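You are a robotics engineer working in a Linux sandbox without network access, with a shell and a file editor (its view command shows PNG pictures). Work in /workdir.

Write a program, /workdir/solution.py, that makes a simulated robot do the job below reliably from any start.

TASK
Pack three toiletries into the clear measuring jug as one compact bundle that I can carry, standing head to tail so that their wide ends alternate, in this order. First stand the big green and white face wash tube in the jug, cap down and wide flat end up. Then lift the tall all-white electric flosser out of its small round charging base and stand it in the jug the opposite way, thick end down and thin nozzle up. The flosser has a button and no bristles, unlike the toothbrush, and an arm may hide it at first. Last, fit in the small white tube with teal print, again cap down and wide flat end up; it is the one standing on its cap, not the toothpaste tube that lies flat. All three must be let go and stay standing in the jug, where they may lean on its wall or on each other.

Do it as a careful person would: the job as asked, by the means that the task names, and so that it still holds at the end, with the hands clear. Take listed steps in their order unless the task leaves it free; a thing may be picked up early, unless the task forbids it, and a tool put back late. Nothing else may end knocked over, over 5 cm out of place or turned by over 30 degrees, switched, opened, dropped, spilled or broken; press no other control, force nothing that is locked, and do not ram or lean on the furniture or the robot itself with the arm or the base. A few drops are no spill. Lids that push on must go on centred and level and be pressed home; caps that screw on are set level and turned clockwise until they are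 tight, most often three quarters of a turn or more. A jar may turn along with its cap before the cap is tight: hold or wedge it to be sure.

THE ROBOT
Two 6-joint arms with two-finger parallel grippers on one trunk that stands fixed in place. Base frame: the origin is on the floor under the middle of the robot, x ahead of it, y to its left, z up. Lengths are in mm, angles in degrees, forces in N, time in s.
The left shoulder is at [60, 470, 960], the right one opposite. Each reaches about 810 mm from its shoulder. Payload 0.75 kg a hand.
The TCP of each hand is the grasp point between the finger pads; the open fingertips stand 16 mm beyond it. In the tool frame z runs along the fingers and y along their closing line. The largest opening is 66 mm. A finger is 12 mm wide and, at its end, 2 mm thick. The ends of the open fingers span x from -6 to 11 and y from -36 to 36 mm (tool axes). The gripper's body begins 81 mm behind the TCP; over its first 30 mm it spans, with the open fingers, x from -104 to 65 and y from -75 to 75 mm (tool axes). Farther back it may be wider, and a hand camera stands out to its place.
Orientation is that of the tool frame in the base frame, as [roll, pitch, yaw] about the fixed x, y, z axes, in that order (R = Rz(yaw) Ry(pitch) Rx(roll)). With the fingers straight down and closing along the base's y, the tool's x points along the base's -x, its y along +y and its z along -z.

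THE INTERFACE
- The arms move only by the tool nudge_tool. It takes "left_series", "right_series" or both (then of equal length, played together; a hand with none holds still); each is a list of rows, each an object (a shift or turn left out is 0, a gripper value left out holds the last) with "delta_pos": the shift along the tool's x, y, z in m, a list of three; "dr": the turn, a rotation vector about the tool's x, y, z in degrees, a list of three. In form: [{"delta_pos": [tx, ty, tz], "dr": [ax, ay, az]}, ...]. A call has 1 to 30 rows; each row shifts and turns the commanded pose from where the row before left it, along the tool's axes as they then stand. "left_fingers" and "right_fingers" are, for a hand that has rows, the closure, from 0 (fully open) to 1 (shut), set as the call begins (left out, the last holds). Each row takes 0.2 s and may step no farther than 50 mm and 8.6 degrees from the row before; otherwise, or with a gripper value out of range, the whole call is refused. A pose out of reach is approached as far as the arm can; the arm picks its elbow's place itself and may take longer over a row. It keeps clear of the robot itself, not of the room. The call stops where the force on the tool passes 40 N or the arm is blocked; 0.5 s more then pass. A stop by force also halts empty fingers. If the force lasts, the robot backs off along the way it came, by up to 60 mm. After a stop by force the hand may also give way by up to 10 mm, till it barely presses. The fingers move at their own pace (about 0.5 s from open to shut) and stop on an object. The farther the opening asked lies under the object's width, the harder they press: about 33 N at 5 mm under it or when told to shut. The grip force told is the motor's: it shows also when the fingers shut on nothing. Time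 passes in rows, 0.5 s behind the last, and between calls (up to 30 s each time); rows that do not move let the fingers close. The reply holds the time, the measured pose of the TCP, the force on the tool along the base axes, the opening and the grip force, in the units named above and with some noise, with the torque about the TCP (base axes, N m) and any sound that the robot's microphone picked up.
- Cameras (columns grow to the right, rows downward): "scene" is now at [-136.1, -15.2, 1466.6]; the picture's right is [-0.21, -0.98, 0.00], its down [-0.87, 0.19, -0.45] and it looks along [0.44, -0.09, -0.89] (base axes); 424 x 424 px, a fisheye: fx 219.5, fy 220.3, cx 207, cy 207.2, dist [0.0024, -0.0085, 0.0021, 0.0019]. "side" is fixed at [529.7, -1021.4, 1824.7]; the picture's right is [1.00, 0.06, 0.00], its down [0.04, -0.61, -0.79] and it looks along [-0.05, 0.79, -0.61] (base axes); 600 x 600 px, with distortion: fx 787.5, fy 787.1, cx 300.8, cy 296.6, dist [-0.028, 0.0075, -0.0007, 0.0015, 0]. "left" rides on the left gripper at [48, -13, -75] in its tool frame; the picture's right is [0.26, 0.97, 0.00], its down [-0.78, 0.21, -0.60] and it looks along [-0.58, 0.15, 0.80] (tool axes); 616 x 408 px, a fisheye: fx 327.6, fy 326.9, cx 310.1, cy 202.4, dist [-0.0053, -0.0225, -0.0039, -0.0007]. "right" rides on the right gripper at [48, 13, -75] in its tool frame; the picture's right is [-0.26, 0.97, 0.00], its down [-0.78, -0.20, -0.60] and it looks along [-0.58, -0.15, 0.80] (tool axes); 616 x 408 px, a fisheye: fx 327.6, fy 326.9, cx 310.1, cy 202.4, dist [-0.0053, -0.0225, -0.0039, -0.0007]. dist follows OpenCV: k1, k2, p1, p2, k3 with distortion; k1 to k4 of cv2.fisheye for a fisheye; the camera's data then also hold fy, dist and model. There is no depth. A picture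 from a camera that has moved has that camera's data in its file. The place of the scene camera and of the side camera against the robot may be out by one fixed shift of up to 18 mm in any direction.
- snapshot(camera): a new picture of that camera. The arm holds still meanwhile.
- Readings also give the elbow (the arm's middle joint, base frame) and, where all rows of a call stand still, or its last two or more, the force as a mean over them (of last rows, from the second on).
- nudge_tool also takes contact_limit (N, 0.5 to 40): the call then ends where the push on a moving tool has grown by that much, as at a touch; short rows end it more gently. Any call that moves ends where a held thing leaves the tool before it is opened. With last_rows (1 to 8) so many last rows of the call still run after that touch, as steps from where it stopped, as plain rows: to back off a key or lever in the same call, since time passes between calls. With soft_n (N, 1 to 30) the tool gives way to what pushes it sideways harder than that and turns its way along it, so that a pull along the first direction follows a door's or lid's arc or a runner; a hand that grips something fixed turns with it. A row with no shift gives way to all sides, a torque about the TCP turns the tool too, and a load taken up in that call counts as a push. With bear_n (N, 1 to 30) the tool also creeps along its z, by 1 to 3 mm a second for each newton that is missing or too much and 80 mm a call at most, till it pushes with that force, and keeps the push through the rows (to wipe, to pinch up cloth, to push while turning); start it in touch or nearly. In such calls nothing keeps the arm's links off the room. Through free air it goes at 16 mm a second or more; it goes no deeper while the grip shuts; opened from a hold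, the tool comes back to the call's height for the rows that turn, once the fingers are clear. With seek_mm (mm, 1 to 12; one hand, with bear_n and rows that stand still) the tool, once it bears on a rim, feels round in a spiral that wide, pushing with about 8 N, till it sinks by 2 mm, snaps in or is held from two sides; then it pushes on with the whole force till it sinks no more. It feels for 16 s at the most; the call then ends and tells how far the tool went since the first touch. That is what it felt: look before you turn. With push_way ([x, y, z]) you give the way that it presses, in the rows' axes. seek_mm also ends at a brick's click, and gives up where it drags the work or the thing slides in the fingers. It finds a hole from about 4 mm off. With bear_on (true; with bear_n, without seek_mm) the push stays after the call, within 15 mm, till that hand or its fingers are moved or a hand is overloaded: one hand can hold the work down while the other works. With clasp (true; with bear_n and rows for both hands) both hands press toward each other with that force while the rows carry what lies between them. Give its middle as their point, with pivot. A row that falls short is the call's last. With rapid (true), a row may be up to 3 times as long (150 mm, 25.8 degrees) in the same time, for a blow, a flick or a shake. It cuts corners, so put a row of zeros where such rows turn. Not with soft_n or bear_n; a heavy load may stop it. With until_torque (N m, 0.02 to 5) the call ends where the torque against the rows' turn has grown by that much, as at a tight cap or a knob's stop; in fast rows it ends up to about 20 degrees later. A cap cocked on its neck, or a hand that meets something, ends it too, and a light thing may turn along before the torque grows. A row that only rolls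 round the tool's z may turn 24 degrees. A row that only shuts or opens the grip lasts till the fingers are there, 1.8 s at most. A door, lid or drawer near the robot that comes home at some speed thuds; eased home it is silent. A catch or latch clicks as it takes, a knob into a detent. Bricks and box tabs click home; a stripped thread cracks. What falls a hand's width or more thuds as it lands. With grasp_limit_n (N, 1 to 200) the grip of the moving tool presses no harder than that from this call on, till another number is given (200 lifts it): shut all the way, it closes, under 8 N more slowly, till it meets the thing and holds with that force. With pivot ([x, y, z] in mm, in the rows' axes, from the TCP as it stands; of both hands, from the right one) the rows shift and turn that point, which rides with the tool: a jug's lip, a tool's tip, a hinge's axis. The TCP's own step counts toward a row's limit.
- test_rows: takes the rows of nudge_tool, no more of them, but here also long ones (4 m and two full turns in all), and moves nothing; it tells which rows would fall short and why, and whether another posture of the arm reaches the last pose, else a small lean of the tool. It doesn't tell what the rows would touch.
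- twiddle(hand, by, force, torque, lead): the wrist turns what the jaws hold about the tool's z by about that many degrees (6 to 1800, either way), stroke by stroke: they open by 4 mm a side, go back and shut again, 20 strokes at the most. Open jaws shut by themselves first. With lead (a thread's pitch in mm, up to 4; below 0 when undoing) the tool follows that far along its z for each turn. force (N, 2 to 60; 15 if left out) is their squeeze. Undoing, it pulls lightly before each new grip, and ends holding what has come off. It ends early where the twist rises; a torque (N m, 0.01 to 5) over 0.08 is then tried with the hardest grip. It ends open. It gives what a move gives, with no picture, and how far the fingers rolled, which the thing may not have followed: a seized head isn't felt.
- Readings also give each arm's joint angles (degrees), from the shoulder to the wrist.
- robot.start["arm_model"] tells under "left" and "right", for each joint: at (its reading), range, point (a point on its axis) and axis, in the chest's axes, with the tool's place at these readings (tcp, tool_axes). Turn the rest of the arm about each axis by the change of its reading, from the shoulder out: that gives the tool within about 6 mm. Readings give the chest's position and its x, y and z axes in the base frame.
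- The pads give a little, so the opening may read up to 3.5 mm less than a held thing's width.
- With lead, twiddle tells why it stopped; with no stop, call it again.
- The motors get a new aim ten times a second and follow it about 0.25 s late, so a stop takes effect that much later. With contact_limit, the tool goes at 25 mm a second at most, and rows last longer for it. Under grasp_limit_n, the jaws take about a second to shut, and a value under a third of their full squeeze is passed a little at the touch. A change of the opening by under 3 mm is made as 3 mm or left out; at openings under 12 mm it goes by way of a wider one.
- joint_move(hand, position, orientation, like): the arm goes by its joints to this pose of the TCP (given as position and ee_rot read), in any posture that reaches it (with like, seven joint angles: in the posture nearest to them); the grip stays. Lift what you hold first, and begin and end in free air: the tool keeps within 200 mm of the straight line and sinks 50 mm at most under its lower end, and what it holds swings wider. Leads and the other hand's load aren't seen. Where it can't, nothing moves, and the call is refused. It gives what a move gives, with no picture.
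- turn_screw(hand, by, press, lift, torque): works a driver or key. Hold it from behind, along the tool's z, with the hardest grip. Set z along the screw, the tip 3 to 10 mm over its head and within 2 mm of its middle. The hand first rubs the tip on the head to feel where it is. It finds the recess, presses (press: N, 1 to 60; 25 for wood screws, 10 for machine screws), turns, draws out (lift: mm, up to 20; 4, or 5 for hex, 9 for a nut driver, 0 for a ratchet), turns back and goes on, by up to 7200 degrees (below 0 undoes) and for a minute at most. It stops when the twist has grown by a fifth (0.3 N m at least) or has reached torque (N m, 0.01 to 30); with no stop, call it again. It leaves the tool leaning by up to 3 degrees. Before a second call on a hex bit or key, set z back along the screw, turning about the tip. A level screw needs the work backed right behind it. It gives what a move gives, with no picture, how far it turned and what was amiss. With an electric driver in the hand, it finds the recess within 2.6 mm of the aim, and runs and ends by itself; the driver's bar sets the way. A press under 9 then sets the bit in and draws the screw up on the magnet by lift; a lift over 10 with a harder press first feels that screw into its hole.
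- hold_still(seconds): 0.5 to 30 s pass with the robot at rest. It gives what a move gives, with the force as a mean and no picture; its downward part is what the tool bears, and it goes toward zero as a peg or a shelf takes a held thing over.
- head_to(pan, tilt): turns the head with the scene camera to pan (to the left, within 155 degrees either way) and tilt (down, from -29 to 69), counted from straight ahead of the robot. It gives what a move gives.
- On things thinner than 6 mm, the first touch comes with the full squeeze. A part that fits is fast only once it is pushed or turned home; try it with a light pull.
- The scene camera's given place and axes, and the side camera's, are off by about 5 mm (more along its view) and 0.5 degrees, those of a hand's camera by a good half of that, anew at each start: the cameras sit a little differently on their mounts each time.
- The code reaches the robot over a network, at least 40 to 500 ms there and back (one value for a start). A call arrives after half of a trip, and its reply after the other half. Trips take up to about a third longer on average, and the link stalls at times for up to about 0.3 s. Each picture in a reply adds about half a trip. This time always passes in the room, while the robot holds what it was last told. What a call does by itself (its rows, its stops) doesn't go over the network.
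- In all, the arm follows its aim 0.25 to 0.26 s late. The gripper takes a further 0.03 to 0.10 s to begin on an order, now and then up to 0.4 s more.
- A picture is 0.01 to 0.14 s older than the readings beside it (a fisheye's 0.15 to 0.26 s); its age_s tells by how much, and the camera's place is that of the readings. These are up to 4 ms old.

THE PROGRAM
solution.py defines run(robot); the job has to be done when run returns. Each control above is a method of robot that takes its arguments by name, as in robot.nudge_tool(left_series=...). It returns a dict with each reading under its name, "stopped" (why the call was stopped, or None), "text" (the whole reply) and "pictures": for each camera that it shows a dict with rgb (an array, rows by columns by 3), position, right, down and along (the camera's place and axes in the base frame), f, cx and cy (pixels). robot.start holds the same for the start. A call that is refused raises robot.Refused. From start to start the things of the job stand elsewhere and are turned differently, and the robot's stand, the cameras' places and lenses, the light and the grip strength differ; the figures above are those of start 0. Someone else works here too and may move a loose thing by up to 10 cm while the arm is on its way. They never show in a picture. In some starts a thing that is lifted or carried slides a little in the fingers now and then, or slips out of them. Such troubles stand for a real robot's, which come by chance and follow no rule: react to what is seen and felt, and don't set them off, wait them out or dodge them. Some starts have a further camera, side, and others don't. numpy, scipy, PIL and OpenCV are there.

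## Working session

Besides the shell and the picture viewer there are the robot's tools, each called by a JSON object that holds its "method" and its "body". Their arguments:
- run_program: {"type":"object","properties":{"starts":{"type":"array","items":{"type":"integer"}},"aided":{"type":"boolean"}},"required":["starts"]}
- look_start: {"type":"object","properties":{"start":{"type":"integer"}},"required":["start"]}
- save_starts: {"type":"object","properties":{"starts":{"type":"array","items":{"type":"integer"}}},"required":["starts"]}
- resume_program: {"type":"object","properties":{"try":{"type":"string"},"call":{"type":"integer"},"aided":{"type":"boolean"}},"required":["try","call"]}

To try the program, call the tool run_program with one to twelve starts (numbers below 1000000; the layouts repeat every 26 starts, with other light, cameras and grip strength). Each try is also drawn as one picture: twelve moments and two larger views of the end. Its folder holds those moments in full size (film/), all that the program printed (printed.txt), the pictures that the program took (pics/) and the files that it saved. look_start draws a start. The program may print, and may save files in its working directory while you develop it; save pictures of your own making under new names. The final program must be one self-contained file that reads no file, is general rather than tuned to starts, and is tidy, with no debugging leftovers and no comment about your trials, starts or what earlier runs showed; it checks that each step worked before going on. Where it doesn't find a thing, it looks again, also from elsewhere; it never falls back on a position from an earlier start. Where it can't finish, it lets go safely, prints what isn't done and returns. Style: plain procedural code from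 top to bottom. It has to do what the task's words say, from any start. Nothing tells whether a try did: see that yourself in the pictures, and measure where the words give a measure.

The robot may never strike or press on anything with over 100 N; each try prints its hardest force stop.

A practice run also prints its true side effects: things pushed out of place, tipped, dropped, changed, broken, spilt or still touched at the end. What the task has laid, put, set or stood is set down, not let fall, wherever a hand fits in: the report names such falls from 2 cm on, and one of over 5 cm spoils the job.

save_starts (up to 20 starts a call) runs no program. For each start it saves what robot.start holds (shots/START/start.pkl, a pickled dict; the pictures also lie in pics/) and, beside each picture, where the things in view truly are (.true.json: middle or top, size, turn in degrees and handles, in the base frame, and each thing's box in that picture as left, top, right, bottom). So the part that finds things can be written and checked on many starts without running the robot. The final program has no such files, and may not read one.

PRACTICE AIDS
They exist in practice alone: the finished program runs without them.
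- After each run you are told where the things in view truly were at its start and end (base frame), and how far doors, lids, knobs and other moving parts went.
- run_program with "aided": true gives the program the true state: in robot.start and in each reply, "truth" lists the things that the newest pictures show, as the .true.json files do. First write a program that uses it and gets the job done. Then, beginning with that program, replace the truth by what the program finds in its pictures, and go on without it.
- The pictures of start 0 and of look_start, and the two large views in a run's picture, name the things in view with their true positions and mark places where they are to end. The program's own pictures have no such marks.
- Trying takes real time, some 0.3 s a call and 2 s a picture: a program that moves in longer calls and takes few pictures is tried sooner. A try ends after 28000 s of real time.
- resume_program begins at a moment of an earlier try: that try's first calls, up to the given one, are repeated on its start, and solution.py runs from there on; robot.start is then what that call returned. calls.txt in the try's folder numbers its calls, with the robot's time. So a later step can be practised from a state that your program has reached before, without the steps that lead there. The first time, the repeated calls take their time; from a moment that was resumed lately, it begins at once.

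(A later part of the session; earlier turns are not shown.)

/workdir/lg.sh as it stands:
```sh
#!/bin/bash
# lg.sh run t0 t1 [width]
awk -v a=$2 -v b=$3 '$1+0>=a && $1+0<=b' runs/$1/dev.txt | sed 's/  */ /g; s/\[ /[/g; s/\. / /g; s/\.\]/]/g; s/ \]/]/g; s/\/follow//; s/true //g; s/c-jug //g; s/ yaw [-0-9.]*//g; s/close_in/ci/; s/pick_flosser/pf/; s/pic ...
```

```bash
cd /workdir && sed -n 1,290p src/e_act.py
```

```text
# ---------------------------------------------------------------- moving

REST = np.array([280, 450, 1180, 0, 65.0])
WAITING = np.array([420, 330, 1230, -25, 0.0])


class Setback(Exception):
    """A step hasn't worked; the message tells why."""


def mirrored(stance, hand):
    return stance * [1, SIDE[hand], 1, SIDE[hand], 1]


def outward(job, hand, point):
    return bearing(point - job[hand]["points"][1])


def untwisted(job, hand, stance):
    """The stance with its heading counted the short way round from the arm's own direction."""
    heading = outward(job, hand, stance[:3])
    return np.r_[stance[:3], heading + wrapped(stance[3] - heading), stance[4]]


def stance_now(job, hand):
    return untwisted(job, hand, stance_of(where(job, hand)))


def move(job, hand, stances, step):
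    """Move through stances, checking that a held thing stays held. Returns why the arm was stopped, or None.

    The tubes taper where they are held, so the fingers' opening tells how far one has slid.
    """
    arm = job[hand]
    opening = arm["opening"]
    stopped = drive(job, hand, [pose_of(stance) for stance in stances], step)
    if arm["grip"] and arm["opening"] < 1:
        arm["grip"] = None
        raise Setback("it has slipped out of the fingers")
    if arm["grip"] and arm["grip"][0] in TUBES and not arm["grip"][3] and opening - arm["opening"] > 0.35:
        arm["grip"][1][2] += (opening - arm["opening"]) * SLIDE_PER_CLOSING[arm["grip"][0]]
    return stopped


def follow(job, hand, stances, step=30.0):
    """Move through stances. A stretched arm may be stopped by its own friction, so it then goes on slowly."""
    for pace in (step, step / 2, step / 2):
        stopped = move(job, hand, stances, pace)
        if not stopped:
            return
        if job["reply"][hand + "_joint angles"][3] > STRETCHED_ELBOW_BEND:
            break
        stances = stances[np.argmin(length(np.array(stances)[:, :3] - where(job, hand)[0])):]
    raise Setback(f"the {hand} arm was stopped: {stopped}")


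def settle(job, hand, stance, tolerance, tries=4):
    """Work off what the soft joints leave between the hand and a stance."""
    for _ in range(tries):
        position, axes = where(job, hand)
        if max(length(position - stance[:3]), 2 * length(turn_between(axes, pose_of(stance)[1]))) < tolerance:
            break
        move(job, hand, [stance], 10)


def travel(job, hand, goal):
    """Go to a stance by a way that keeps the hand, and what it holds, clear of the things."""
    arm = job[hand]
    start, goal = stance_now(job, hand), untwisted(job, hand, goal)
    straight = np.linspace(start, goal, 4)

    def ways(bends):
        corners = np.tile(straight, (len(bends), 1, 1))
        corners[:, 1:3] += bends.reshape(-1, 2, 5)
        return np.concatenate([line_of(corners[:, k], corners[:, k + 1], 7)[:, 1:] for k in range(3)], axis=1)

    def cost(bends):
        stances = ways(bends)
        steps = length(np.diff(stances, axis=1, prepend=np.tile(start, (len(bends), 1, 1))) * [1, 1, 1, 2, 2])
        pieces = stances.reshape(len(bends), 6, 3, 5)
        near = risk(job, hand, pieces, arm["opening"], job["things"], 28, arm["grip"], (45, 55)).sum(axis=1)
        near += crowding(pieces, stance_now(job, OTHER[hand])[None]).sum(axis=1)
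        return near + steps.sum(axis=1) / 1500 + np.sum(steps ** 2, axis=1) / 30000

    bends, _ = minimise(cost, np.zeros(10), np.tile([45, 45, 45, 10, 10], 2), 10, 120)
    follow(job, hand, ways(bends[None])[0], 30)


# ---------------------------------------------------------------- looking

SURVEY = np.array([[250, 0, 1135, 0, 65], [250, 150, 1160, -15, 80], [230, 260, 1130, -35, 60],
                   [230, 300, 1150, 5, 55], [350, 300, 1160, -65, 80], [420, 380, 1140, -70, 50],
                   [380, 440, 1170, -15, 45]], float)
FRONT, BACK = ((200, -480), (640, 320)), ((560, 100), (880, 620))
SURE, SURE_LYING = 0.3, 0.4


def picture(job, hand):
    return add_evidence(job, photograph(job, hand))


def aim_camera(job, hand, target, heading, dip, distance, shunned=()):
    """Bring a hand's camera to see a point from about the given side, slant and distance, off shunned stances."""
    camera = np.array([48, -13 * SIDE[hand], -75])
    sight = unit(np.array([-0.47, 0.08 * SIDE[hand], 0.88]))

    def stances(rows):
        offset = apply(pointing(rows[:, 0], rows[:, 1]), camera + rows[:, 2:] * sight)
        return np.column_stack([target - offset, rows[:, :2]])

    def cost(rows):
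        near = np.maximum(*(risk(job, hand, stances(rows)[:, None], opening, job["things"], 30)
                            for opening in (0, WIDEST)))
        near += crowding(stances(rows)[:, None], np.array([*shunned, stance_now(job, OTHER[hand])]))
        return near + np.sum(((rows - [heading, dip, distance]) / [50, 40, 200]) ** 2, axis=1)

    best, _ = minimise(cost, [heading, dip, distance], [25, 10, 50], 8, 100)
    travel(job, hand, stances(best[None])[0])
    if job[hand]["opening"] < WIDEST - 5:
        set_fingers(job, hand, WIDEST)


def look(job, hand, *how):
    aim_camera(job, hand, *how)
    return picture(job, hand)


def middle_of(job, name):
    foot, axes = job["things"][name]
    return foot + axes[:, 2] * height_of(name) / 2


def apart(name, pose, other):
    """How far the middle of a thing at one pose is from its middle at another."""
    return length(pose[0] - other[0] + (pose[1] - other[1])[:, 2] * height_of(name) / 2)


def foot_level(job, name):
    return job["counter"] + (FLOSSER_SEAT if name == "flosser" else 0)


def survey(job):
    """Photograph the counter with both hands and calibrate the arms from those pictures."""
    follow(job, "right", [mirrored(REST, "right")])
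    for shift in (0, 15, -15):
        views = []
        for hand in HANDS:
            for stance in SURVEY + [shift, shift, 0, 0, 0]:
                follow(job, hand, [mirrored(stance, hand)])
                views.append(photograph(job, hand))
            follow(job, hand, [mirrored(REST, hand)])
        if calibrate(job, views):
            return [add_evidence(job, view) for view in views]
    raise Setback("the pictures of the counter don't fit together")


def find(job, name, views):
    """Search the views for a thing that stands upright, and note its pose if it is seen for sure."""
    pose = locate(name, views, *(BACK if name == "flosser" else FRONT), foot_level(job, name))
    seen = share_seen(views, name, pose) > SURE
    if seen:
        job["things"][name] = pose
        if name != "flosser":
            job["crowded from"] = max(job["crowded from"], pose[0][0] + 70)
    return seen


def confirm(job, name, views, tolerance):
    """Check in the last of the views that a thing is still in its place; return its pose by all of them."""
    foot, level = job["things"][name][0], foot_level(job, name)
    here, around = (locate(name, views[-1:], foot - reach, foot + reach, level) for reach in (2, 130))
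    shares = [share_seen(views[-1:], name, pose) for pose in (here, around)]
    if length(here[0] - foot) > tolerance or shares[0] < max(shares[1] - 0.1, SURE / 2):
        raise Setback(f"the {name} is no longer where it was")
    return locate(name, views, here[0] - 2, here[0] + 2, level)


def past_contents(job, views, name, spot):
    """The views without what the things already packed hide of a thing on this spot in the jug."""
    return [partly_hidden(view, name, spot, {other: job["things"][other] for other in job["packed"]}) for view in views]


def find_in_jug(job, name, views):
    """Search the views for a thing in the jug, and note its pose if it is seen there.

    Less has to show of a thing that is just where it was left.
    """
    jug, expected = job["things"]["jug"][0], job["things"][name]
    pose = locate_in_jug(name, past_contents(job, views, name, expected[0]), jug, expected)
    views = past_contents(job, views, name, pose[0])
    share = max(share_seen(views, name, pose), *(share_seen([view], name, pose) - 0.12 for view in views))
    seen = share > SURE * (0.7 if apart(name, pose, expected) < 8 else 1)
    if seen:
        job["things"][name] = pose
    return seen


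def seen_grip(job, hand, grip):
    """The grip that fits best to how the held thing shows to the other hand; the given one if it hardly shows."""
    name, point, dip, twist = grip
    known, spread = np.r_[point, dip], np.array([3, 0.5, 3, 10] if twist else [2, 0.5, 3, 3])
    stance = stance_now(job, hand)
    views = [picture(job, looker) for looker in HANDS if looker != hand or name == "flosser" or twist]
    views = past_contents(job, views, name, held_pose(stance, grip)[0])

    def cost(rows):
        pose = held_pose(np.tile(stance, (len(rows), 1)), (name, rows[:, :3], rows[:, 3], twist))
        return 1.5 * np.log1p(((rows - known) / spread) ** 2).sum(axis=1) - score_of(views, name, pose)[0]

    trials = known + np.random.default_rng(0).normal(size=(4000, 4)) * spread * [2, 1, 3, 3]
    best, _ = minimise(cost, np.r_[known[None], trials], spread / 2, 4, 120)
    best, _ = minimise(cost, best + np.outer(np.arange(-40, 50), [0, 0, 1, 0]), spread / 2, 8, 120)
    seen = name, best[:3], best[3], twist
    return seen if share_seen(views, name, held_pose(stance, seen)) > 0.7 * SURE else grip


def measure_grip(job, hand):
    """Correct a grip, and the plan that rests on it, by what is seen."""
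    name, _, dip, twist = job[hand]["grip"] = seen_grip(job, hand, job[hand]["grip"])
    if not twist:
        job["plans"][name][0, 3] = dip


# ---------------------------------------------------------------- picking and packing

def grasp(job, hand, name, stance, opening, width, twist=0):
    """From just before a thing, close in on it and grip it where it is about `width` across."""
    set_fingers(job, hand, opening)
    follow(job, hand, [backed(stance, 35)], 15)
    settle(job, hand, backed(stance, 35), 4)
    follow(job, hand, [stance], 12)
    settle(job, hand, stance, 3)
    set_fingers(job, hand, 0)
    if not max(width - 12, 1) < job[hand]["opening"] < width + 8:
        raise Setback(f"the fingers have closed to {job[hand]['opening']} mm, which isn't a grip on it")
    stance = stance_now(job, hand)
    foot, axes = job["things"][name]
    ahead, _, up = axes[:, 2] @ about(2, stance[3])
    lean = np.degrees(np.arctan2(ahead, up))
    point = (stance[:3] - foot) @ about(2, stance[3]) @ about(1, lean)
    job[hand]["grip"] = name, point * [1, 0, 1], stance[4] - lean, twist
    job["lifted"].add(name)


def grasp_as_planned(job, hand, name):
    plan = job["plans"][name]
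    grasp(job, hand, name, grasp_stance(job, name, plan)[0], GRASP_OPENING, HELD_OPENING[name])
    plan[0, 3] = job[hand]["grip"][2]
    return stance_now(job, hand)


def let_down(job, hand, level):
    """Lower the held thing till its foot is at this level, and let go of it."""
    stance = stance_now(job, hand)
    foot, axes = held_pose(stance, job[hand]["grip"])
    move(job, hand, [backed(stance, 0, min(level - 2 - foot[2], 0))], 5)
    job["things"][job[hand]["grip"][0]] = np.r_[foot[:2], level], about(2, bearing(axes[:, 0]))
    job[hand]["grip"] = None
    set_fingers(job, hand, job[hand]["opening"] + 30)
    follow(job, hand, [backed(stance_now(job, hand), RETREAT)], 12)


def put_back(job, hand):
    """Let go, where it was picked, of a thing that has slid too far in the fingers."""
    let_down(job, hand, foot_level(job, job[hand]["grip"][0]))
    raise Setback("it has slid in the fingers")


def pick_tube(job, hand, name):
    watch_jug(job, name)
    plan = job["plans"][name]
    foot, axes = job["things"][name]
    target = foot + (height_of(name) - 35) * UP
    side = np.sign(wrapped(outward(job, hand, target) - plan[0, 8]))
    views = []
    for swing, distance in ((65, 220), (28, 165)):
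        views.append(look(job, hand, target, plan[0, 8] + side * swing, plan[0, 3], distance))
        job["things"][name] = confirm(job, name, views, 14)
    if abs(wrapped(bearing(job["things"][name][1][:, 0]) - bearing(axes[:, 0]), 180)) > 20:
        raise Setback("it has been turned")
    travel(job, hand, backed(grasp_stance(job, name, plan)[0], 55))
    job["vacated"] = foot
    stance = grasp_as_planned(job, hand, name)
    gripped_at = job[hand]["grip"][1][2]
    move(job, hand, [backed(stance, 0, 40)], 15)
    if job[hand]["grip"][1][2] > gripped_at + 11:
        put_back(job, hand)
```

```bash
cd /workdir && sed -n 290,560p src/e_act.py; cat src/dev.py
```

```text
def pick_flosser(job, hand, name):
    plan = job["plans"][name]
    stance = grasp_stance(job, name, plan)[0]
    ahead = np.r_[about(2, FLOSSER_HEADING)[:, 0], 0, 0]
    aim_camera(job, OTHER[hand], middle_of(job, name), 38, 48, 430, way_out(stance))
    travel(job, hand, stance - 230 * ahead + [0, 0, 40, 0, 22])
    views = []
    for offset in ([0, 70, 20, -12, 22], [0, 0, 0, 0, 14]):
        follow(job, hand, [stance - 130 * ahead + offset])
        views.append(picture(job, hand))
    job["things"][name] = confirm(job, name, views, 25)
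    follow(job, hand, [backed(grasp_stance(job, name, plan)[0], 75)], 20)
    foot = job["things"][name][0]
    job["things"][name] = locate(name, views + [picture(job, hand)], foot - 2, foot + 2, foot[2])
    stance = grasp_as_planned(job, hand, name)
    seated = seen_grip(job, hand, job[hand]["grip"])
    move(job, hand, way_out(stance)[:1], 6)
    slid = seen_grip(job, hand, seated)[1][2] - seated[1][2]
    job[hand]["grip"][1][2] += slid
    if slid > where(job, hand)[0][2] - stance[2] - 4:
        put_back(job, hand)
    lifted, *drawn = way_out(backed(stance, 0, max(slid - 6, 0)))
    settle(job, hand, lifted, 6)
    follow(job, hand, drawn, 15)
    watch_jug(job, name)


def watch_jug(job, name):
    """Bring the free hand to where it sees the jug without being in the way, and check the jug's place."""
    hand, middle = OTHER[job["hands"][name]], middle_of(job, "jug")
    plan = job["plans"][name]
    shunned = np.r_[way_in(job, name, plan)[0][0], grasp_stance(job, name, plan)]
    view = look(job, hand, middle + 45 * UP, outward(job, hand, middle), 58, 340, shunned)
    confirm(job, "jug", [view], 7)


def lower(job, hand, name):
    """Go down into the jug in stages, watched by the other hand, till the thing stands or meets something."""
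    for first, last in ((1, 3), (3, 6), (6, 8), (8, 9)):
        if first == 3 or (first == 8 and name == "flosser"):
            measure_grip(job, hand)
        stances = way_in(job, name, job["plans"][name])[0][0, first:last]
        move(job, hand, stances, 6)
        if where(job, hand)[0][2] > stances[-1, 2] + 9:
            return
    settle(job, hand, stances[-1], 2.5, 1)


def put_in(job, hand, name):
    """Carry the held thing over the jug, check both there, lower it in and let go."""
    overs = np.array([backed(way_in(job, name, job["plans"][name])[0][0, 0], 0, lift) for lift in (34, 22, 10)])
    over = overs[np.argmin(strain(job, hand, overs[:, None]) + [0, 0.1, 0.2])]
    travel(job, hand, over)
    confirm(job, "jug", [picture(job, OTHER[hand])], 7)
    measure_grip(job, hand)
    job["plans"], _ = improved(job, job["hands"], job["plans"], name, PLAN_SPREAD / 4, list(job["plans"]))
    stances = way_in(job, name, job["plans"][name])[0][0]
    settle(job, hand, stances[0], 3)
    lower(job, hand, name)
    stance = stance_now(job, hand)
    foot, _ = held_pose(stance, job[hand]["grip"])
    if foot[2] > job["counter"] + JUG_FLOOR + 32:
        follow(job, hand, [*stances[stances[:, 2] > stance[2]][::-1], over], 12)
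        raise Setback("something was in its way into the jug")
    job[hand]["grip"] = None
    job["things"][name] = np.r_[foot[:2], job["counter"] + JUG_FLOOR], about(2, stance[3])
    set_fingers(job, hand, RELEASE_OPENING[name])
    follow(job, hand, [backed(stance, RETREAT)], 12)
    settle(job, hand, backed(stance, RETREAT), 20, 2)


def inspect(job, hand, name):
    """Look into the jug, and check that the thing stands there; look on if it isn't seen just as it was left."""
    axes, middle = job["things"]["jug"][1], middle_of(job, "jug") + 30 * UP
    left_at, views = job["things"][name], [picture(job, OTHER[hand])]
    heading = outward(job, hand, middle)
    if name in TUBES:
        heading += wrapped(bearing(left_at[1][:, 1]) - heading, 180)
    for swing in (0, 55, -55):
        views.append(look(job, hand, middle, heading + swing, 85, 260))
        job["things"].update({"jug": (confirm(job, "jug", views, 25)[0], axes), name: left_at})
        for packed in job["packed"]:
            find_in_jug(job, packed, views)
        if find_in_jug(job, name, views) and (swing or apart(name, job["things"][name], left_at) < 8):
            job["packed"].append(name)
            del job["plans"][name]
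            return
        travel(job, OTHER[hand], mirrored(REST, OTHER[hand]))
    raise Setback("it doesn't show in the jug")


def pack(job, name):
    """Put one thing in the jug, or go on with that if it is held already."""
    hand = job["hands"][name]
    if job[hand]["grip"]:
        watch_jug(job, name)
    else:
        travel(job, hand, mirrored(REST, hand))
        (pick_tube if name in TUBES else pick_flosser)(job, hand, name)
    put_in(job, hand, name)
    inspect(job, hand, name)
    if job["plans"]:
        _, job["plans"] = polished(job, job["hands"], job["plans"], 2)


# ---------------------------------------------------------------- starting over after a setback

def watch_held(job, hand):
    """Look at the held thing aslant with the other hand, and measure its grip."""
    looker, stance, grip = OTHER[hand], stance_now(job, hand), job[hand]["grip"]
    foot, axes = held_pose(stance, grip)
    middle = foot + axes[:, 2] * height_of(grip[0]) / 2
    heading = outward(job, looker, middle)
    aim_camera(job, looker, middle, heading + wrapped(stance[3] + 45 - heading, 90), 55, 330)
    measure_grip(job, hand)


def set_down(job, hand):
    """Stand the held thing on the counter and let go of it."""
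    for _ in range(2):
        over = plan_set_down(job, hand)
        travel(job, OTHER[hand], mirrored(REST, OTHER[hand]))
        travel(job, hand, over)
        watch_held(job, hand)
    settle(job, hand, np.r_[over[:4], job[hand]["grip"][2]], 3)
    let_down(job, hand, job["counter"])


def stand_up(job, name):
    """Take a lying tube by its edges and stand it on the counter again."""
    _, hand, stance = plan_edge_grip(job, name, HANDS)
    middle = middle_of(job, name)
    views = [look(job, hand, middle, outward(job, hand, middle), 85, 240)]
    job["things"][name] = locate_lying(name, views, middle - 15, middle + 15, job["counter"])
    cost, _, stance = plan_edge_grip(job, name, [hand])
    if cost > 12 or share_seen(views, name, job["things"][name]) < SURE_LYING:
        raise Setback("it lies where the fingers can't get at it")
    travel(job, hand, backed(stance, 80))
    foot, axes = job["things"][name]
    grasp(job, hand, name, stance, WIDEST, 2 * section(name, (stance[:3] - foot) @ axes[:, 2])[0], 90)
    follow(job, hand, [backed(stance, 0, 0.8 * height_of(name))], 10)
    watch_held(job, hand)
    set_down(job, hand)


def withdraw(job):
    """Take the hands back from the things; a thing that is held ready for the jug stays held."""
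    for hand in HANDS:
        arm = job[hand]
        if arm["grip"] and arm["grip"][3]:
            set_down(job, hand)
        if not arm["grip"] and arm["opening"] < WIDEST - 5:
            set_fingers(job, hand, arm["opening"] + 25)
            move(job, hand, [backed(stance_now(job, hand), RETREAT)], 12)
            set_fingers(job, hand, WIDEST)
        if where(job, hand)[0][0] > job["crowded from"] + 60:
            follow(job, hand, way_out(stance_now(job, hand))[1:], 15)
        travel(job, hand, mirrored(WAITING + [0, 0, 0, 0, arm["grip"][2]] if arm["grip"] else REST, hand))


def look_around(job, name, attempt):
    """New views from the free hands of where a thing may be, at each attempt from other sides."""
    spots = {hand: [(380, 130 * side, 25 * side), (400, -20 * side, -20 * side), (400, -150 * side, 10 * side)]
             for hand, side in SIDE.items()}
    if name == "flosser":
        spots = {"left": [(720, 460, 15), (720, 380, -20), (720, 280, 15), (720, 280, -15)]}
    views = []
    for hand in spots:
        if not job[hand]["grip"]:
            for x, y, swing in spots[hand]:
                target = np.array([x, y, foot_level(job, name) + height_of(name) / 2])
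                heading = outward(job, hand, target) + swing + 15 * np.sin(2.0 * attempt)
                views.append(look(job, hand, target, heading, 50 if name == "flosser" else 68, 400))
            travel(job, hand, mirrored(REST, hand))
    return views


def search(job, name, views):
    """Find a thing in the views, or else in new ones. A tube that has fallen over is stood up."""
    for attempt in range(1, 5):
        if find(job, name, views):
            return
        if name in TUBES and "vacated" in job:
            pose = locate_lying(name, views, *FRONT, job["counter"])
            if share_seen(views, name, pose) > SURE_LYING:
                job["things"][name] = pose
                stand_up(job, name)
        views = look_around(job, name, attempt)
    raise Setback(f"the {name} can't be found on the counter")


def take_stock(job, name, attempt):
    """Find the jug and the things anew, and plan what is left to do."""
    views = look_around(job, "jug", attempt)
    was = job["things"]["jug"][0]
    search(job, "jug", views)
    for packed in job["packed"]:
        foot, axes = job["things"][packed]
        job["things"][packed] = foot + job["things"]["jug"][0] - was, axes
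    for packed in job["packed"]:
        find_in_jug(job, packed, views)
    if name in job["lifted"] and not grip_on(job, name) and find_in_jug(job, name, views):
        job["packed"].append(name)
    if name not in job["packed"] and not grip_on(job, name):
        search(job, name, views if name in TUBES else look_around(job, name, attempt))
        if length(job["things"][name][0] - job["things"]["jug"][0]) < PROFILE["jug"][0, 1]:
            job["packed"].append(name)
    left = [other for other in ORDER if other not in job["packed"]]
    if "small tube" in left[1:]:
        find(job, "small tube", views)
    if left:
        job["hands"], job["plans"], _ = plan_packing(job, left)


def give_up(job):
    """Leave nothing in the hands, and take them clear."""
    for _ in range(3):
        try:
            for hand in HANDS:
                if job[hand]["grip"]:
                    set_down(job, hand)
            return withdraw(job)
        except (Setback, job["robot"].Refused) as reason:
            print("While clearing the hands:", reason)


# ---------------------------------------------------------------- the job

def pack_or_try_again(job, name):
    for attempt in range(5):
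        try:
            if attempt:
                withdraw(job)
                take_stock(job, name, attempt)
            if name not in job["packed"]:
                pack(job, name)
            return
        except (Setback, job["robot"].Refused) as reason:
            print(f"Setback with the {name}: {reason}")
    raise Setback(f"too many setbacks with the {name}")


def run(robot):
    job = {"robot": robot, "counter": 900.0, "crowded from": 540.0, "things": {}, "lifted": set(), "packed": []}
    for hand in HANDS:
        job[hand] = {"offsets": np.zeros(12), "trail": TRAIL.copy(), "rising": np.zeros(6, int), "grip": None}
    take_readings(job, robot.start)
    try:
        for hand in HANDS:
            reset_aim(job, hand)
        views = survey(job)
        for name in ("jug",) + ORDER:
            search(job, name, views)
        job["hands"], job["plans"], _ = plan_packing(job, ORDER)
        for name in ORDER:
            pack_or_try_again(job, name)
    except (Setback, robot.Refused) as reason:
        print("Stopping:", reason)
    give_up(job)
    left = [name for name in ORDER if name not in job["packed"]]
    print("Not packed: " + ", ".join(left) if left else "All three stand in the jug.")


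# ===== DEV ONLY =====
import pickle, time, sys, traceback
np.set_printoptions(precision=1, suppress=True, linewidth=250)
_LOG=open('dev.txt','w'); _V=[]; _T={}; _J={}; _clock=[0]; _SEEN={}
_TN={'face wash':'face wash tube','small tube':'muscle gel tube','flosser':'power flosser','jug':'jug'}
def _p(*a): print(f'{_clock[0]:6.1f}',*a,file=_LOG,flush=True)
def _who():
    f=sys._getframe(2);o=[]
    while f and f.f_code.co_name!='run':
        if not f.f_code.co_name.startswith(('_','<')) and f.f_code.co_name not in('pack','follow','picture','pack_or_try_again','move','aim_camera','seen_grip'): o.append(f.f_code.co_name)
        f=f.f_back
    return '/'.join(o[::-1])
def _rel(n):
    t=_T.get(_TN[n]);j=_T.get('jug')
    if not t or not j: return ''
    return f"{n[:4]} {np.array(t['centre'][:2])-j['top'][:2]} foot {t['foot_top_z'][0]:.0f} tilt {t['tilt']}"
class _Robot:
    def __init__(s,r): s.r=r;s.start=r.start;s.Refused=r.Refused;s._truth(r.start)
    def _truth(s,r):
        _T.update({t['name']:t for t in r.get('truth',[])})
        for t in r.get('truth',[]):
            c=np.array(t.get('centre',t.get('top',[0,0,0])));n=t['name']
            held=any(_J['job'][h]['grip'] and _TN[_J['job'][h]['grip'][0]]==n for h in HANDS) if 'job' in _J else False
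            if n in _SEEN and length(c-_SEEN[n])>3 and not held and n not in('measuring jug','wrapped bandage','flosser button'): _p('  MOVED',n,_SEEN[n],'->',c,t.get('yaw'),t.get('tilt'))
            if n not in _SEEN or held or length(c-_SEEN[n])>3: _SEEN[n]=c
    def __getattr__(s,k):
        def _call(**a):
            r=getattr(s.r,k)(**a)
            if 'clock' in r: _clock[0]=r['clock'];_J['reply']=r
            s._truth(r)
            for w in ('heard','reach'):
                if w in r['text']: i=r['text'].index(w);_p('  TEXT',r['text'][max(0,i-10):i+90].replace('\n',' '))
            if r.get('stopped'): _p('  STOP',r['stopped'][:150])
            return r
        return _call
_drive,_photo,_fingers,_run,_cal,_pp,_find,_confirm,_mg,_fc,_pol,_print=drive,photograph,set_fingers,run,calibrate,plan_packing,find,confirm,seen_grip,find_in_jug,polished,print
def drive(job,hand,poses,*a,**k):
    _J['job']=job;r=_drive(job,hand,poses,*a,**k);P=where(job,hand);g=job[hand]['grip'];w=_who()
    if not w.startswith('survey'):
        o=''
        if g: 
            f,ax=held_pose(stance_of(P),g);c=f+ax[:,2]*height_of(g[0])/2
            o=f"mine {c[:2]-job['things']['jug'][0][:2]} {f[2]-job['counter']+900:.0f} {np.degrees(np.arccos(ax[2,2])):.0f} | "+_rel(g[0])
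        _p(w[-28:],hand[0],stance_of(P).round(),'e',(P[0]-poses[-1][0]).round(),turn_between(poses[-1][1],P[1]).round(),'F',np.round(_J['reply'][hand+'_force']),'op',job[hand]['opening'],_J['reply'][hand+'_grip_force'],'q',np.round(_J['reply'][hand+'_joint angles'][3:]),o)
    return r
def set_fingers(job,hand,opening,**k):
    r=_fingers(job,hand,opening,**k);_p(_who(),hand[0],'fingers',round(opening),'->',job[hand]['opening'],_J['reply'][hand+'_grip_force']);return r
def photograph(job,hand):
    v=_photo(job,hand)
    _V.append((v,dict(who=_who(),clock=_clock[0],truth=dict(_T),things=dict(job['things']),grip={h:job[h]['grip'] for h in HANDS},pose={h:where(job,h) for h in HANDS},opening={h:job[h]['opening'] for h in HANDS})))
    if not _who().startswith('survey'): _p(_who(),'PHOTO',len(_V)-1,hand[0])
    return v
def _err(n,p):
    t=_T.get(_TN[n]);return f"err {p[0][:2]-t.get('top',t.get('centre'))[:2]} {wrapped(bearing(p[1][:,0])-t['yaw'],360 if n=='jug' else 180):.0f}" if t else ''
def find(job,name,views):
    r=_find(job,name,views);p=job['things'].get(name)
    _p('FIND',name,r,*([p[0].round(),f'{share_seen(views,name,p):.2f}',_err(name,p)] if p else []));return r
def confirm(job,name,views,tol):
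    r=_confirm(job,name,views,tol);_p('CONFIRM',name,r[0]-job['things'][name][0],f'{share_seen(views[-1:],name,r):.2f}',_err(name,r));return r
def seen_grip(job,hand,g):
    n=len(_V);h=_mg(job,hand,g);_p('GRIP',g[0],np.r_[g[1],g[2]],'->',np.r_[h[1],h[2]],*[f"{share_seen(past_contents(job,[v],g[0],held_pose(stance_now(job,hand),h)[0]),g[0],held_pose(stance_now(job,hand),h)):.2f}" for v,m in _V[n:]]);return h
_peg=plan_edge_grip
def plan_edge_grip(job,name,hands):
    r=_peg(job,name,hands);_p('EDGE',round(r[0],2),r[1],r[2],'mid',middle_of(job,name),bearing(job['things'][name][1][:,2]).round());return r
def find_in_jug(job,n,views):
    r=_fc(job,n,views);f,ax=job['things'][n];vs=past_contents(job,views,n,f)
    _p('INJUG',n,r,(f+ax[:,2]*height_of(n)/2-job['things']['jug'][0])[:2].round(),f'{np.degrees(np.arccos(ax[2,2])):.0f} {share_seen(vs,n,(f,ax)):.2f}',*[f'{share_seen([v],n,(f,ax)):.1f}' for v in vs],'|',_rel(n))
    return r
def calibrate(job,views):
    r=_cal(job,views);_p('CAL',r,round(job['counter'],1),job['left']['offsets'],job['right']['offsets']);return r
def plan_packing(job,names):
    r=_pp(job,names);_p('PLAN',round(r[2],2))
    for n in r[1]: _p('   ',n,r[0][n],r[1][n][0].round())
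    return r
def polished(job,hands,plans,rounds):
    r=_pol(job,hands,plans,rounds)
    if 'plan_packing' not in _who(): _p('POLISH',round(r[0],2),*[p[0].round() for p in r[1].values()])
    return r
def print(*a,**k):
    _print(*a,**k)
    if not k: _p('PRINT',*a)
def run(robot):
    t0=time.time()
    try: _run(_Robot(robot))
    except Exception: _p(traceback.format_exc());_print('EXC',traceback.format_exc()[-300:])
    _p('END real',round(time.time()-t0))
    job=_J['job'];keep=('rgb','position','frame','axes','points','read','opening','hand','place','sight','f','fy','cx','cy','dist')
    pickle.dump(([({k:v[k] for k in keep},m) for v,m in _V],{k:v for k,v in job.items() if k not in('robot','reply')}),open('log.pkl','wb'))
```

```bash
cd /workdir && ./lg.sh 024_start25 120 180 230
```

```text
 125.2 pt/look/travel l [283 116 1051 -33 55] e [1 -1 1] [0 0 -0] F [-4 14 -7] op 65.9 0.0 q [107 -22 49 43] 
 125.2 pt/look PHOTO 16 l
 125.2 CONFIRM face wash [0.6 -1.8 0] 0.69 err [-4.5 5.9] 1
 131.6 pt/travel l [309 83 1073 -5 56] e [2 -0 -1] [0 0 -0] F [-6 17 -8] op 65.9 0.0 q [84 -32 71 70] 
 133.0 pt/grasp_as_planned/grasp l fingers 44 -> 44.0 0.0
 135.1 _tube/grasp_as_planned/grasp l [319 82 1058 -5 56] e [1 -1 0] [-0 0 -0] F [1 -5 7] op 44.0 0.1 q [86 -32 68 70] 
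 137.4 _tube/grasp_as_planned/grasp l [339 82 1030 -5 56] e [0 1 1] [-0 0 -0] F [1 -5 7] op 44.0 0.1 q [88 -32 63 71] 
 138.9 pt/grasp_as_planned/grasp l fingers 0 -> 12.4 20.9
 141.1 pt l [339 80 1062 -5 56] e [-1 -1 -7] [-0 1 0] F [-2 5 -10] op 12.4 20.8 q [82 -30 69 66] mine [-70.7 131.6] 933 1 | face [-67 134] foot 932 tilt 1
 149.8 pi/travel l [371 -33 1213 -70 42] e [-1 0 -1] [0 0 0] F [-16 21 -20] op 12.4 20.9 q [37 12 68 -14] mine [-32.1 7.4] 1086 13 | face [-31 6] foot 1080 tilt 13
 149.8 pi PHOTO 17 r
 149.8 CONFIRM jug [1.5 1 0] 0.47 err [-0.3 8.7] 168
 149.8 pi/measure_grip PHOTO 18 r
 149.8 GRIP face wash [1.5 0 127.1 55.3] -> [0.8 0 126.6 54.6] 0.59
 153.6 pi/settle l [375 -33 1185 -69 43] e [1 -1 -6] [-0 1 -0] F [17 -24 15] op 12.4 20.9 q [47 12 62 -15] mine [-28.3 7.5] 1059 12 | face [-28 6] foot 1052 tilt 12
 155.5 pi/settle l [374 -32 1189 -69 42] e [0 -0 -2] [-0 -0 -0] F [16 -24 15] op 12.4 21.2 q [49 13 60 -16] mine [-28.7 7.9] 1063 13 | face [-28 7] foot 1055 tilt 13
 158.8 pi/lower l [383 -43 1146 -70 46] e [3 -1 -7] [-0 1 0] F [7 -9 10] op 12.4 20.9 q [50 12 59 -16] mine [-21.6 0.9] 1018 9 | face [-21 0] foot 1013 tilt 9
 158.8 pi/lower/measure_grip PHOTO 19 r
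 158.8 GRIP face wash [0.8 0 126.6 54.6] -> [-1.1 0 126.7 53.7] 0.60
 163.7 pi/lower l [388 -53 1093 -70 49] e [1 2 -2] [-0 0 0] F [-13 22 -12] op 12.4 21.4 q [54 11 55 -17] mine [-17.5 -7] 964 5 | face [-18 -7] foot 961 tilt 6
 166.9 pi/lower l [394 -66 1066 -69 50] e [2 -2 10] [-0 -1 -0] F [-12 18 -7] op 12.4 21.1 q [52 11 55 -16] mine [-11.5 -18.8] 937 4 | face [-12 -19] foot 935 tilt 5
 171.8 pi l [372 -33 1214 -69 42] e [-1 -0 0] [0 0 0] F [-16 23 -22] op 12.4 20.6 q [36 12 69 -13] mine [-31.3 6.5] 1088 12 | face [-31 6] foot 1081 tilt 13
 171.8 PRINT Setback with the face wash: something was in its way into the jug
 177.8 withdraw/travel l [420 331 1227 -25 54] e [-0 1 -3] [0 1 0] F [7 -3 2] op 12.4 20.9 q [78 4 76 -5] mine [13.2 381.8] 1098 1 | face [20 381] foot 1097 tilt 1
```

```bash
cd /workdir && cat lg.sh ev.sh show.py crop.py crop2.py
```

```text
#!/bin/bash
# lg.sh run t0 t1 [width]
awk -v a=$2 -v b=$3 '$1+0>=a && $1+0<=b' runs/$1/dev.txt | sed 's/  */ /g; s/\[ /[/g; s/\. / /g; s/\.\]/]/g; s/ \]/]/g; s/\/follow//; s/true //g; s/c-jug //g; s/ yaw [-0-9.]*//g; s/close_in/ci/; s/pick_flosser/pf/; s/pick_tube/pt/; s/put_in/pi/; s/stopped in row//; s/the force on the tool changed by as much as was asked.*/CONTACT/' | cut -c1-${4:-200}
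#!/bin/bash
# ev.sh run [pattern]: key events
for r in runs/$1*; do echo "== $r"; grep -E "${2:-PLAN|POLISH|PRINT|MOVED|INJUG|GRIP|STOP|TEXT|END|Error}" $r/dev.txt | sed 's/  */ /g; s/\[ /[/g; s/\. / /g; s/\.\]/]/g; s/ \]/]/g; s/stopped in row//; s/the force on the tool changed by as much as was asked.*/CONTACT/' | cut -c1-170; done
import pickle,sys,numpy as np,cv2
exec(open('src/a_base.py').read());exec(open('src/b_cam.py').read());exec(open('src/c_see.py').read())
def draw(v,things,im=None,col=(255,0,0)):
    im=v['rgb'].copy() if im is None else im
    for n,p in things.items():
        P=(p[0][None],p[1][None]);toward=bearing(apply(np.swapaxes(P[1],-1,-2),v['place']-P[0]))
        L=outline(n,toward,np.linspace(0,height_of(n),20))+[arc(PROFILE[n][0,1],0,0,180,20)]
        if n=='jug': L+=[arc(59.7,145,0,180,30),JUG_HANDLE]
        for l in L:
            x,y=project(v,placed(P,l))
            for a,b in zip(x[0],y[0]): cv2.circle(im,(int(a),int(b)),1,col,-1)
    return im
def grid(ims,cols,out,scale=1):
    while len(ims)%cols: ims.append(ims[0]*0)
    g=np.vstack([np.hstack(ims[i:i+cols]) for i in range(0,len(ims),cols)])
    cv2.imwrite(out,cv2.resize(g,None,fx=scale,fy=scale,interpolation=cv2.INTER_AREA)[...,::-1])
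if __name__=='__main__':
    V,job=pickle.load(open(f'runs/{sys.argv[1]}/log.pkl','rb'));a=sys.argv[2:];d='-d' in a;idx=[int(x) for x in a if x!='-d']
    grid([np.ascontiguousarray((draw(V[i][0],V[min(i+1,len(V)-1)][1]['things']) if d else V[i][0]['rgb'])[::-1,::-1]) for i in idx],2,'v/show.png')
import sys;sys.path.insert(0,'/workdir')
from show import *
ims=[]
for a in sys.argv[1:]:
    r,i=a.split(':');V,job=pickle.load(open(f'runs/{r}/log.pkl','rb'));v,m=V[int(i)]
    J=m['things']['jug'][0];x,y=project(v,(J+[0,0,85])[None]);s=328*190/length(v['place']-J-[0,0,85])
    ims.append(np.ascontiguousarray(cv2.resize(cv2.getRectSubPix(v['rgb'],(int(s),int(s)),(float(x[0]),float(y[0]))),(300,300),interpolation=cv2.INTER_CUBIC)[::-1,::-1]))
grid(ims,4,'v/show.png')
# crop around a thing's point: python3 crop2.py name dz size run:idx ...
import sys;sys.path.insert(0,'/workdir')
from show import *
ims=[];n,dz,S=sys.argv[1],float(sys.argv[2]),float(sys.argv[3])
for a in sys.argv[4:]:
    r,i=a.split(':');V,job=pickle.load(open(f'runs/{r}/log.pkl','rb'));v,m=V[int(i)]
    J=m['things'][n][0]+[0,0,dz];x,y=project(v,J[None]);s=328*S/length(v['place']-J);print(a,round(length(v['place']-J)))
    ims.append(np.ascontiguousarray(cv2.resize(cv2.getRectSubPix(v['rgb'],(int(s),int(s)),(float(x[0]),float(y[0]))),(400,400),interpolation=cv2.INTER_CUBIC)[::-1,::-1]))
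grid(ims,3,'v/show.png')
```

```bash
cd /workdir && ./ev.sh 024_start23 "FIND|CONFIRM small|PRINT|PLAN|small tube " ; python3 show.py 024_start23 40 41 49 50 -d
```

```text
== runs/024_start23
 65.3 FIND jug True [461 99 900] 0.51 err [-1.3 6.3] 1
 65.3 FIND face wash True [341 112 900] 0.69 err [-2.2 5.1] -0
 65.3 FIND flosser True [721 474 917] 0.53 err [-7.4 7.9] 78
 65.3 FIND small tube True [376 -129 900] 0.75 err [1 5.6] 1
 65.3 PLAN 2.85
 65.3 small tube left [-6 -28 -48 50 -1 -16 2 -15 -67 -3 103]
 269.2 CONFIRM small tube [-1 -0.9 0] 0.50 err [-0 4.7] 4
 274.9 CONFIRM small tube [0.4 0.5 0] 0.52 err [0.3 5.3] 48
 274.9 PRINT Setback with the small tube: it has been turned
 335.4 FIND jug True [460 97 900] 0.41 err [-2 4.3] 1
 335.4 FIND small tube True [376 -130 900] 0.59 err [1.4 5.5] 1
 335.4 PLAN 1.89
 335.4 small tube left [-13 -26 -63 49 -3 -11 14 15 -63 -5 104]
 362.3 CONFIRM small tube [20.9 -2.3 0] 0.56 err [22.4 3.1] -18
 368.0 PRINT Setback with the small tube: the small tube is no longer where it was
 428.3 FIND jug True [460 98 900] 0.45 err [-2.2 4.9] 5
 428.3 FIND small tube True [376 -129 900] 0.58 err [0.8 5.8] -0
 428.3 PLAN 4.68
 428.3 small tube right [-8 -11 55 43 11 -9 -20 -16 109 -4 104]
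 451.4 CONFIRM small tube [6.8 4.4 0] 0.66 err [7.6 10.2] 13
 458.6 CONFIRM small tube [-5.7 -4.2 0] 0.67 err [1.9 6.1] 2
 481.3 GRIP small tube [0.4 -0 104.5 42.9] -> [-0.2 -0 104.3 42] 0.41
 492.2 GRIP small tube [-0.2 -0 104.3 42] -> [-0.5 -0 103.5 41.2] 0.50
 514.0 INJUG small tube True [-8 -13] 0 0.70 0.7 0.6 | smal [-8 -12] foot 904 tilt 0
 526.9 PRINT All three stand in the jug.
```

View /workdir/v/show.png

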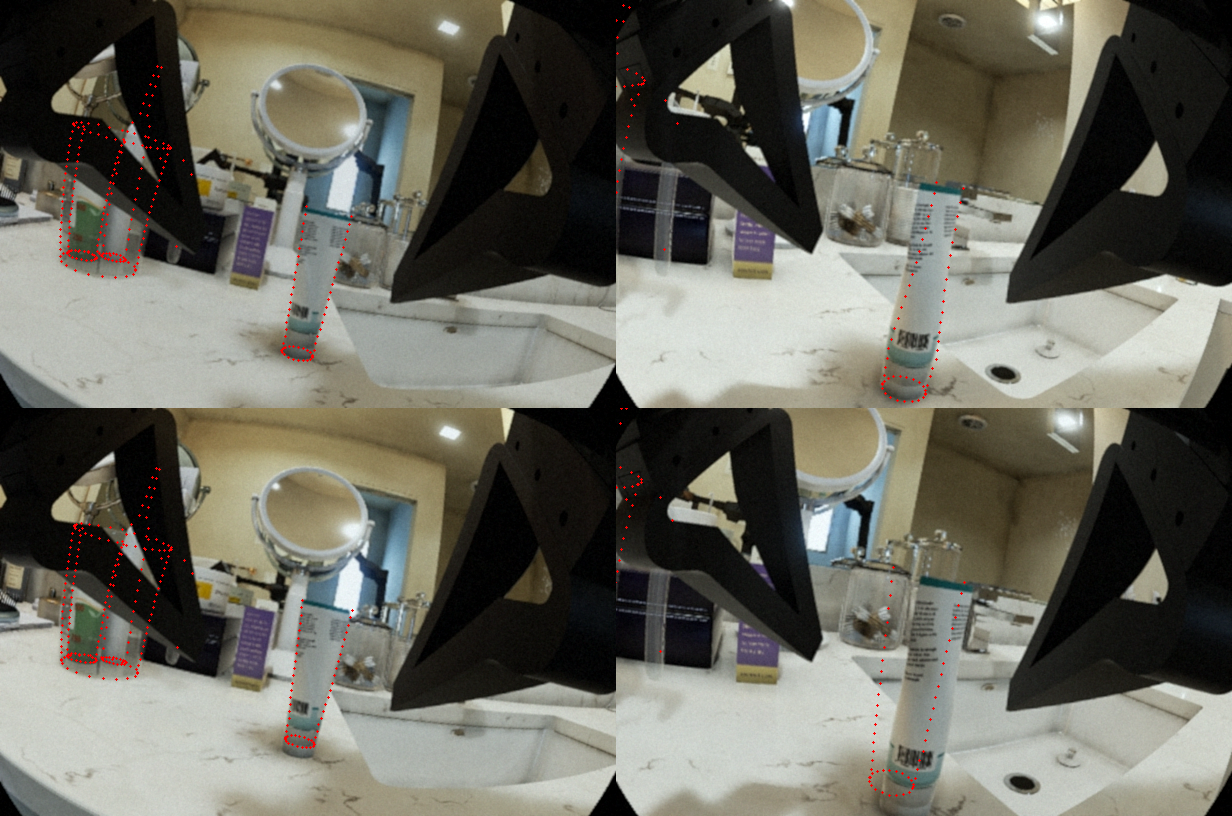

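```bash
cd /workdir && cat t6.py | head -60; ls runs | tr '\n' ' '; du -sh runs
```

```text
# offline tests on logs: python3 t6.py pre|jug|grip runs...
import sys,pickle,glob,numpy as np
src=open('solution.py').read().split('# ===== DEV ONLY')[0] if len(sys.argv)<2 or not sys.argv[1].endswith('0') else open('/tmp/old_sol.py').read().split('# ===== DEV ONLY')[0]
exec(src)
np.set_printoptions(precision=1,suppress=True,linewidth=200)
TN={'face wash':'face wash tube','small tube':'muscle gel tube','flosser':'power flosser','jug':'jug'}
def load(r):
    V,job=pickle.load(open(f'{r}/log.pkl','rb'));return V,job
def state(job,m):
    job['things']=dict(m['things']);return job
mode=sys.argv[1].rstrip('0')
for r in sorted(x for a in sys.argv[2:] for x in glob.glob(f'runs/{a}*')):
    V,job=load(r);o=''
    for i,(v,m) in enumerate(V):
        w=m['who'];T=m['truth']
        if mode=='pre' and w.startswith('pick_tube') and w.endswith('grasp'):
            state(job,m);P=m['pose'][v['hand']][0];n=min(TUBES,key=lambda n:length(job['things'][n][0][:2]-P[:2]))
            vs=[add_evidence(job,dict(v))];foot=job['things'][n][0];L=job['counter']
            here=locate(n,vs,foot-2,foot+2,L);ar=locate(n,vs,foot-130,foot+130,L)
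            rnd=np.random.default_rng(i);fake=[]
            for d in (20,30,50,70,90):
                q=foot+d*about(2,rnd.uniform(0,360))[:,0];h=locate(n,vs,q-2,q+2,L)
                if length(h[0]-q)<12: fake.append(share_seen(vs,n,h))
            o+=f' | {n[0]} {share_seen(vs,n,here):.2f} d{length(here[0]-foot):.0f} ar {share_seen(vs,n,ar):.2f} d{length(ar[0]-foot):.0f} fake {max(fake+[0]):.2f}'
        if mode=='jug' and w=='inspect':
            j=i+1
            while j<len(V) and V[j][1]['who']=='inspect/look': j+=1
            vs=[add_evidence(job,dict(x)) for x,_ in V[i:j]];state(job,V[j-1][1]);T=V[j-1][1]['truth']
            J=job['things']['jug'][0];inn=[n for n in ORDER if length(job['things'][n][0][:2]-J[:2])<70];n=inn[-1];job['packed']=inn[:-1]
            if n=='flosser': n='small tube';job['packed']=inn;job['things'][n]=(J+np.r_[-(job['things']['flosser'][0]+job['things']['face wash'][0]-2*J)[:2],4],np.eye(3));tag='ABS'
            elif n=='face wash': continue
            else: tag='pre'
            e=job['things'][n];p=locate_in_jug(n,past_contents(job,vs,n,e[0]),J,e);pv=past_contents(job,vs,n,p[0])
            err=(p[0]+p[1][:,2]*56-J)[:2]-(np.array(T[TN[n]]['centre'][:2])-T['jug']['top'][:2])
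            o+=f' | {tag} {share_seen(pv,n,p):.2f} '+' '.join(f'{share_seen([x],n,p):.2f}' for x in pv)+(f' err {length(err):.0f} #{i}' if tag=='pre' else '')
        if mode=='grip' and w.startswith('put_in'):
            h=OTHER[v['hand']];g=m['grip'][h]
            if g[0]!='flosser': continue
            state(job,m);job['packed']=['face wash'];job['plans']={g[0]:np.zeros((1,11))};S=stance_of(m['pose'][h]);stance_now=lambda job,hand:S
            job[h]['grip']=(g[0],np.array([0,0,185.]),V[i-1][1]['pose'][h] and g[2]);vv=add_evidence(job,dict(v));measure_grip(job,h,vv)
            f,ax=held_pose(S,job[h]['grip']);t=T[TN[g[0]]]
            err=(f+ax[:,2]*118.5-job['things']['jug'][0])-(np.array(t['centre'])-T['jug']['top']+[0,0,4])
            o+=f" | z{job[h]['grip'][1][2]:.0f} {share_seen([vv],g[0],(f,ax)):.2f} e{err.round()}".replace('. ',' ').replace('  ',' ')
    print(r[5:],o,flush=True)
003_start0 004_start0 005_start19 005_start2 005_start21 006_start1 006_start16 006_start22 006_start3 006_start6 006_start9 007_start3 007_start9 008_start9 009_start9 010_start3 011_start0 011_start3 012_start3 013_start3 014_start3 015_start10 015_start3 016_start10 016_start3 017_start0 017_start10 017_start23 017_start9 018_start0 019_start10 019_start16 019_start2 019_start22 019_start4 019_start9 020_start19 020_start5 020_start7 020_start9 021_start0 022_start11 022_start12 022_start13 022_start14 022_start15 022_start8 023_start13 023_start17 023_start18 023_start20 024_start1 024_start21 024_start23 024_start24 024_start25 024_start3 024_start44 024_start6 2.9G	runs
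```

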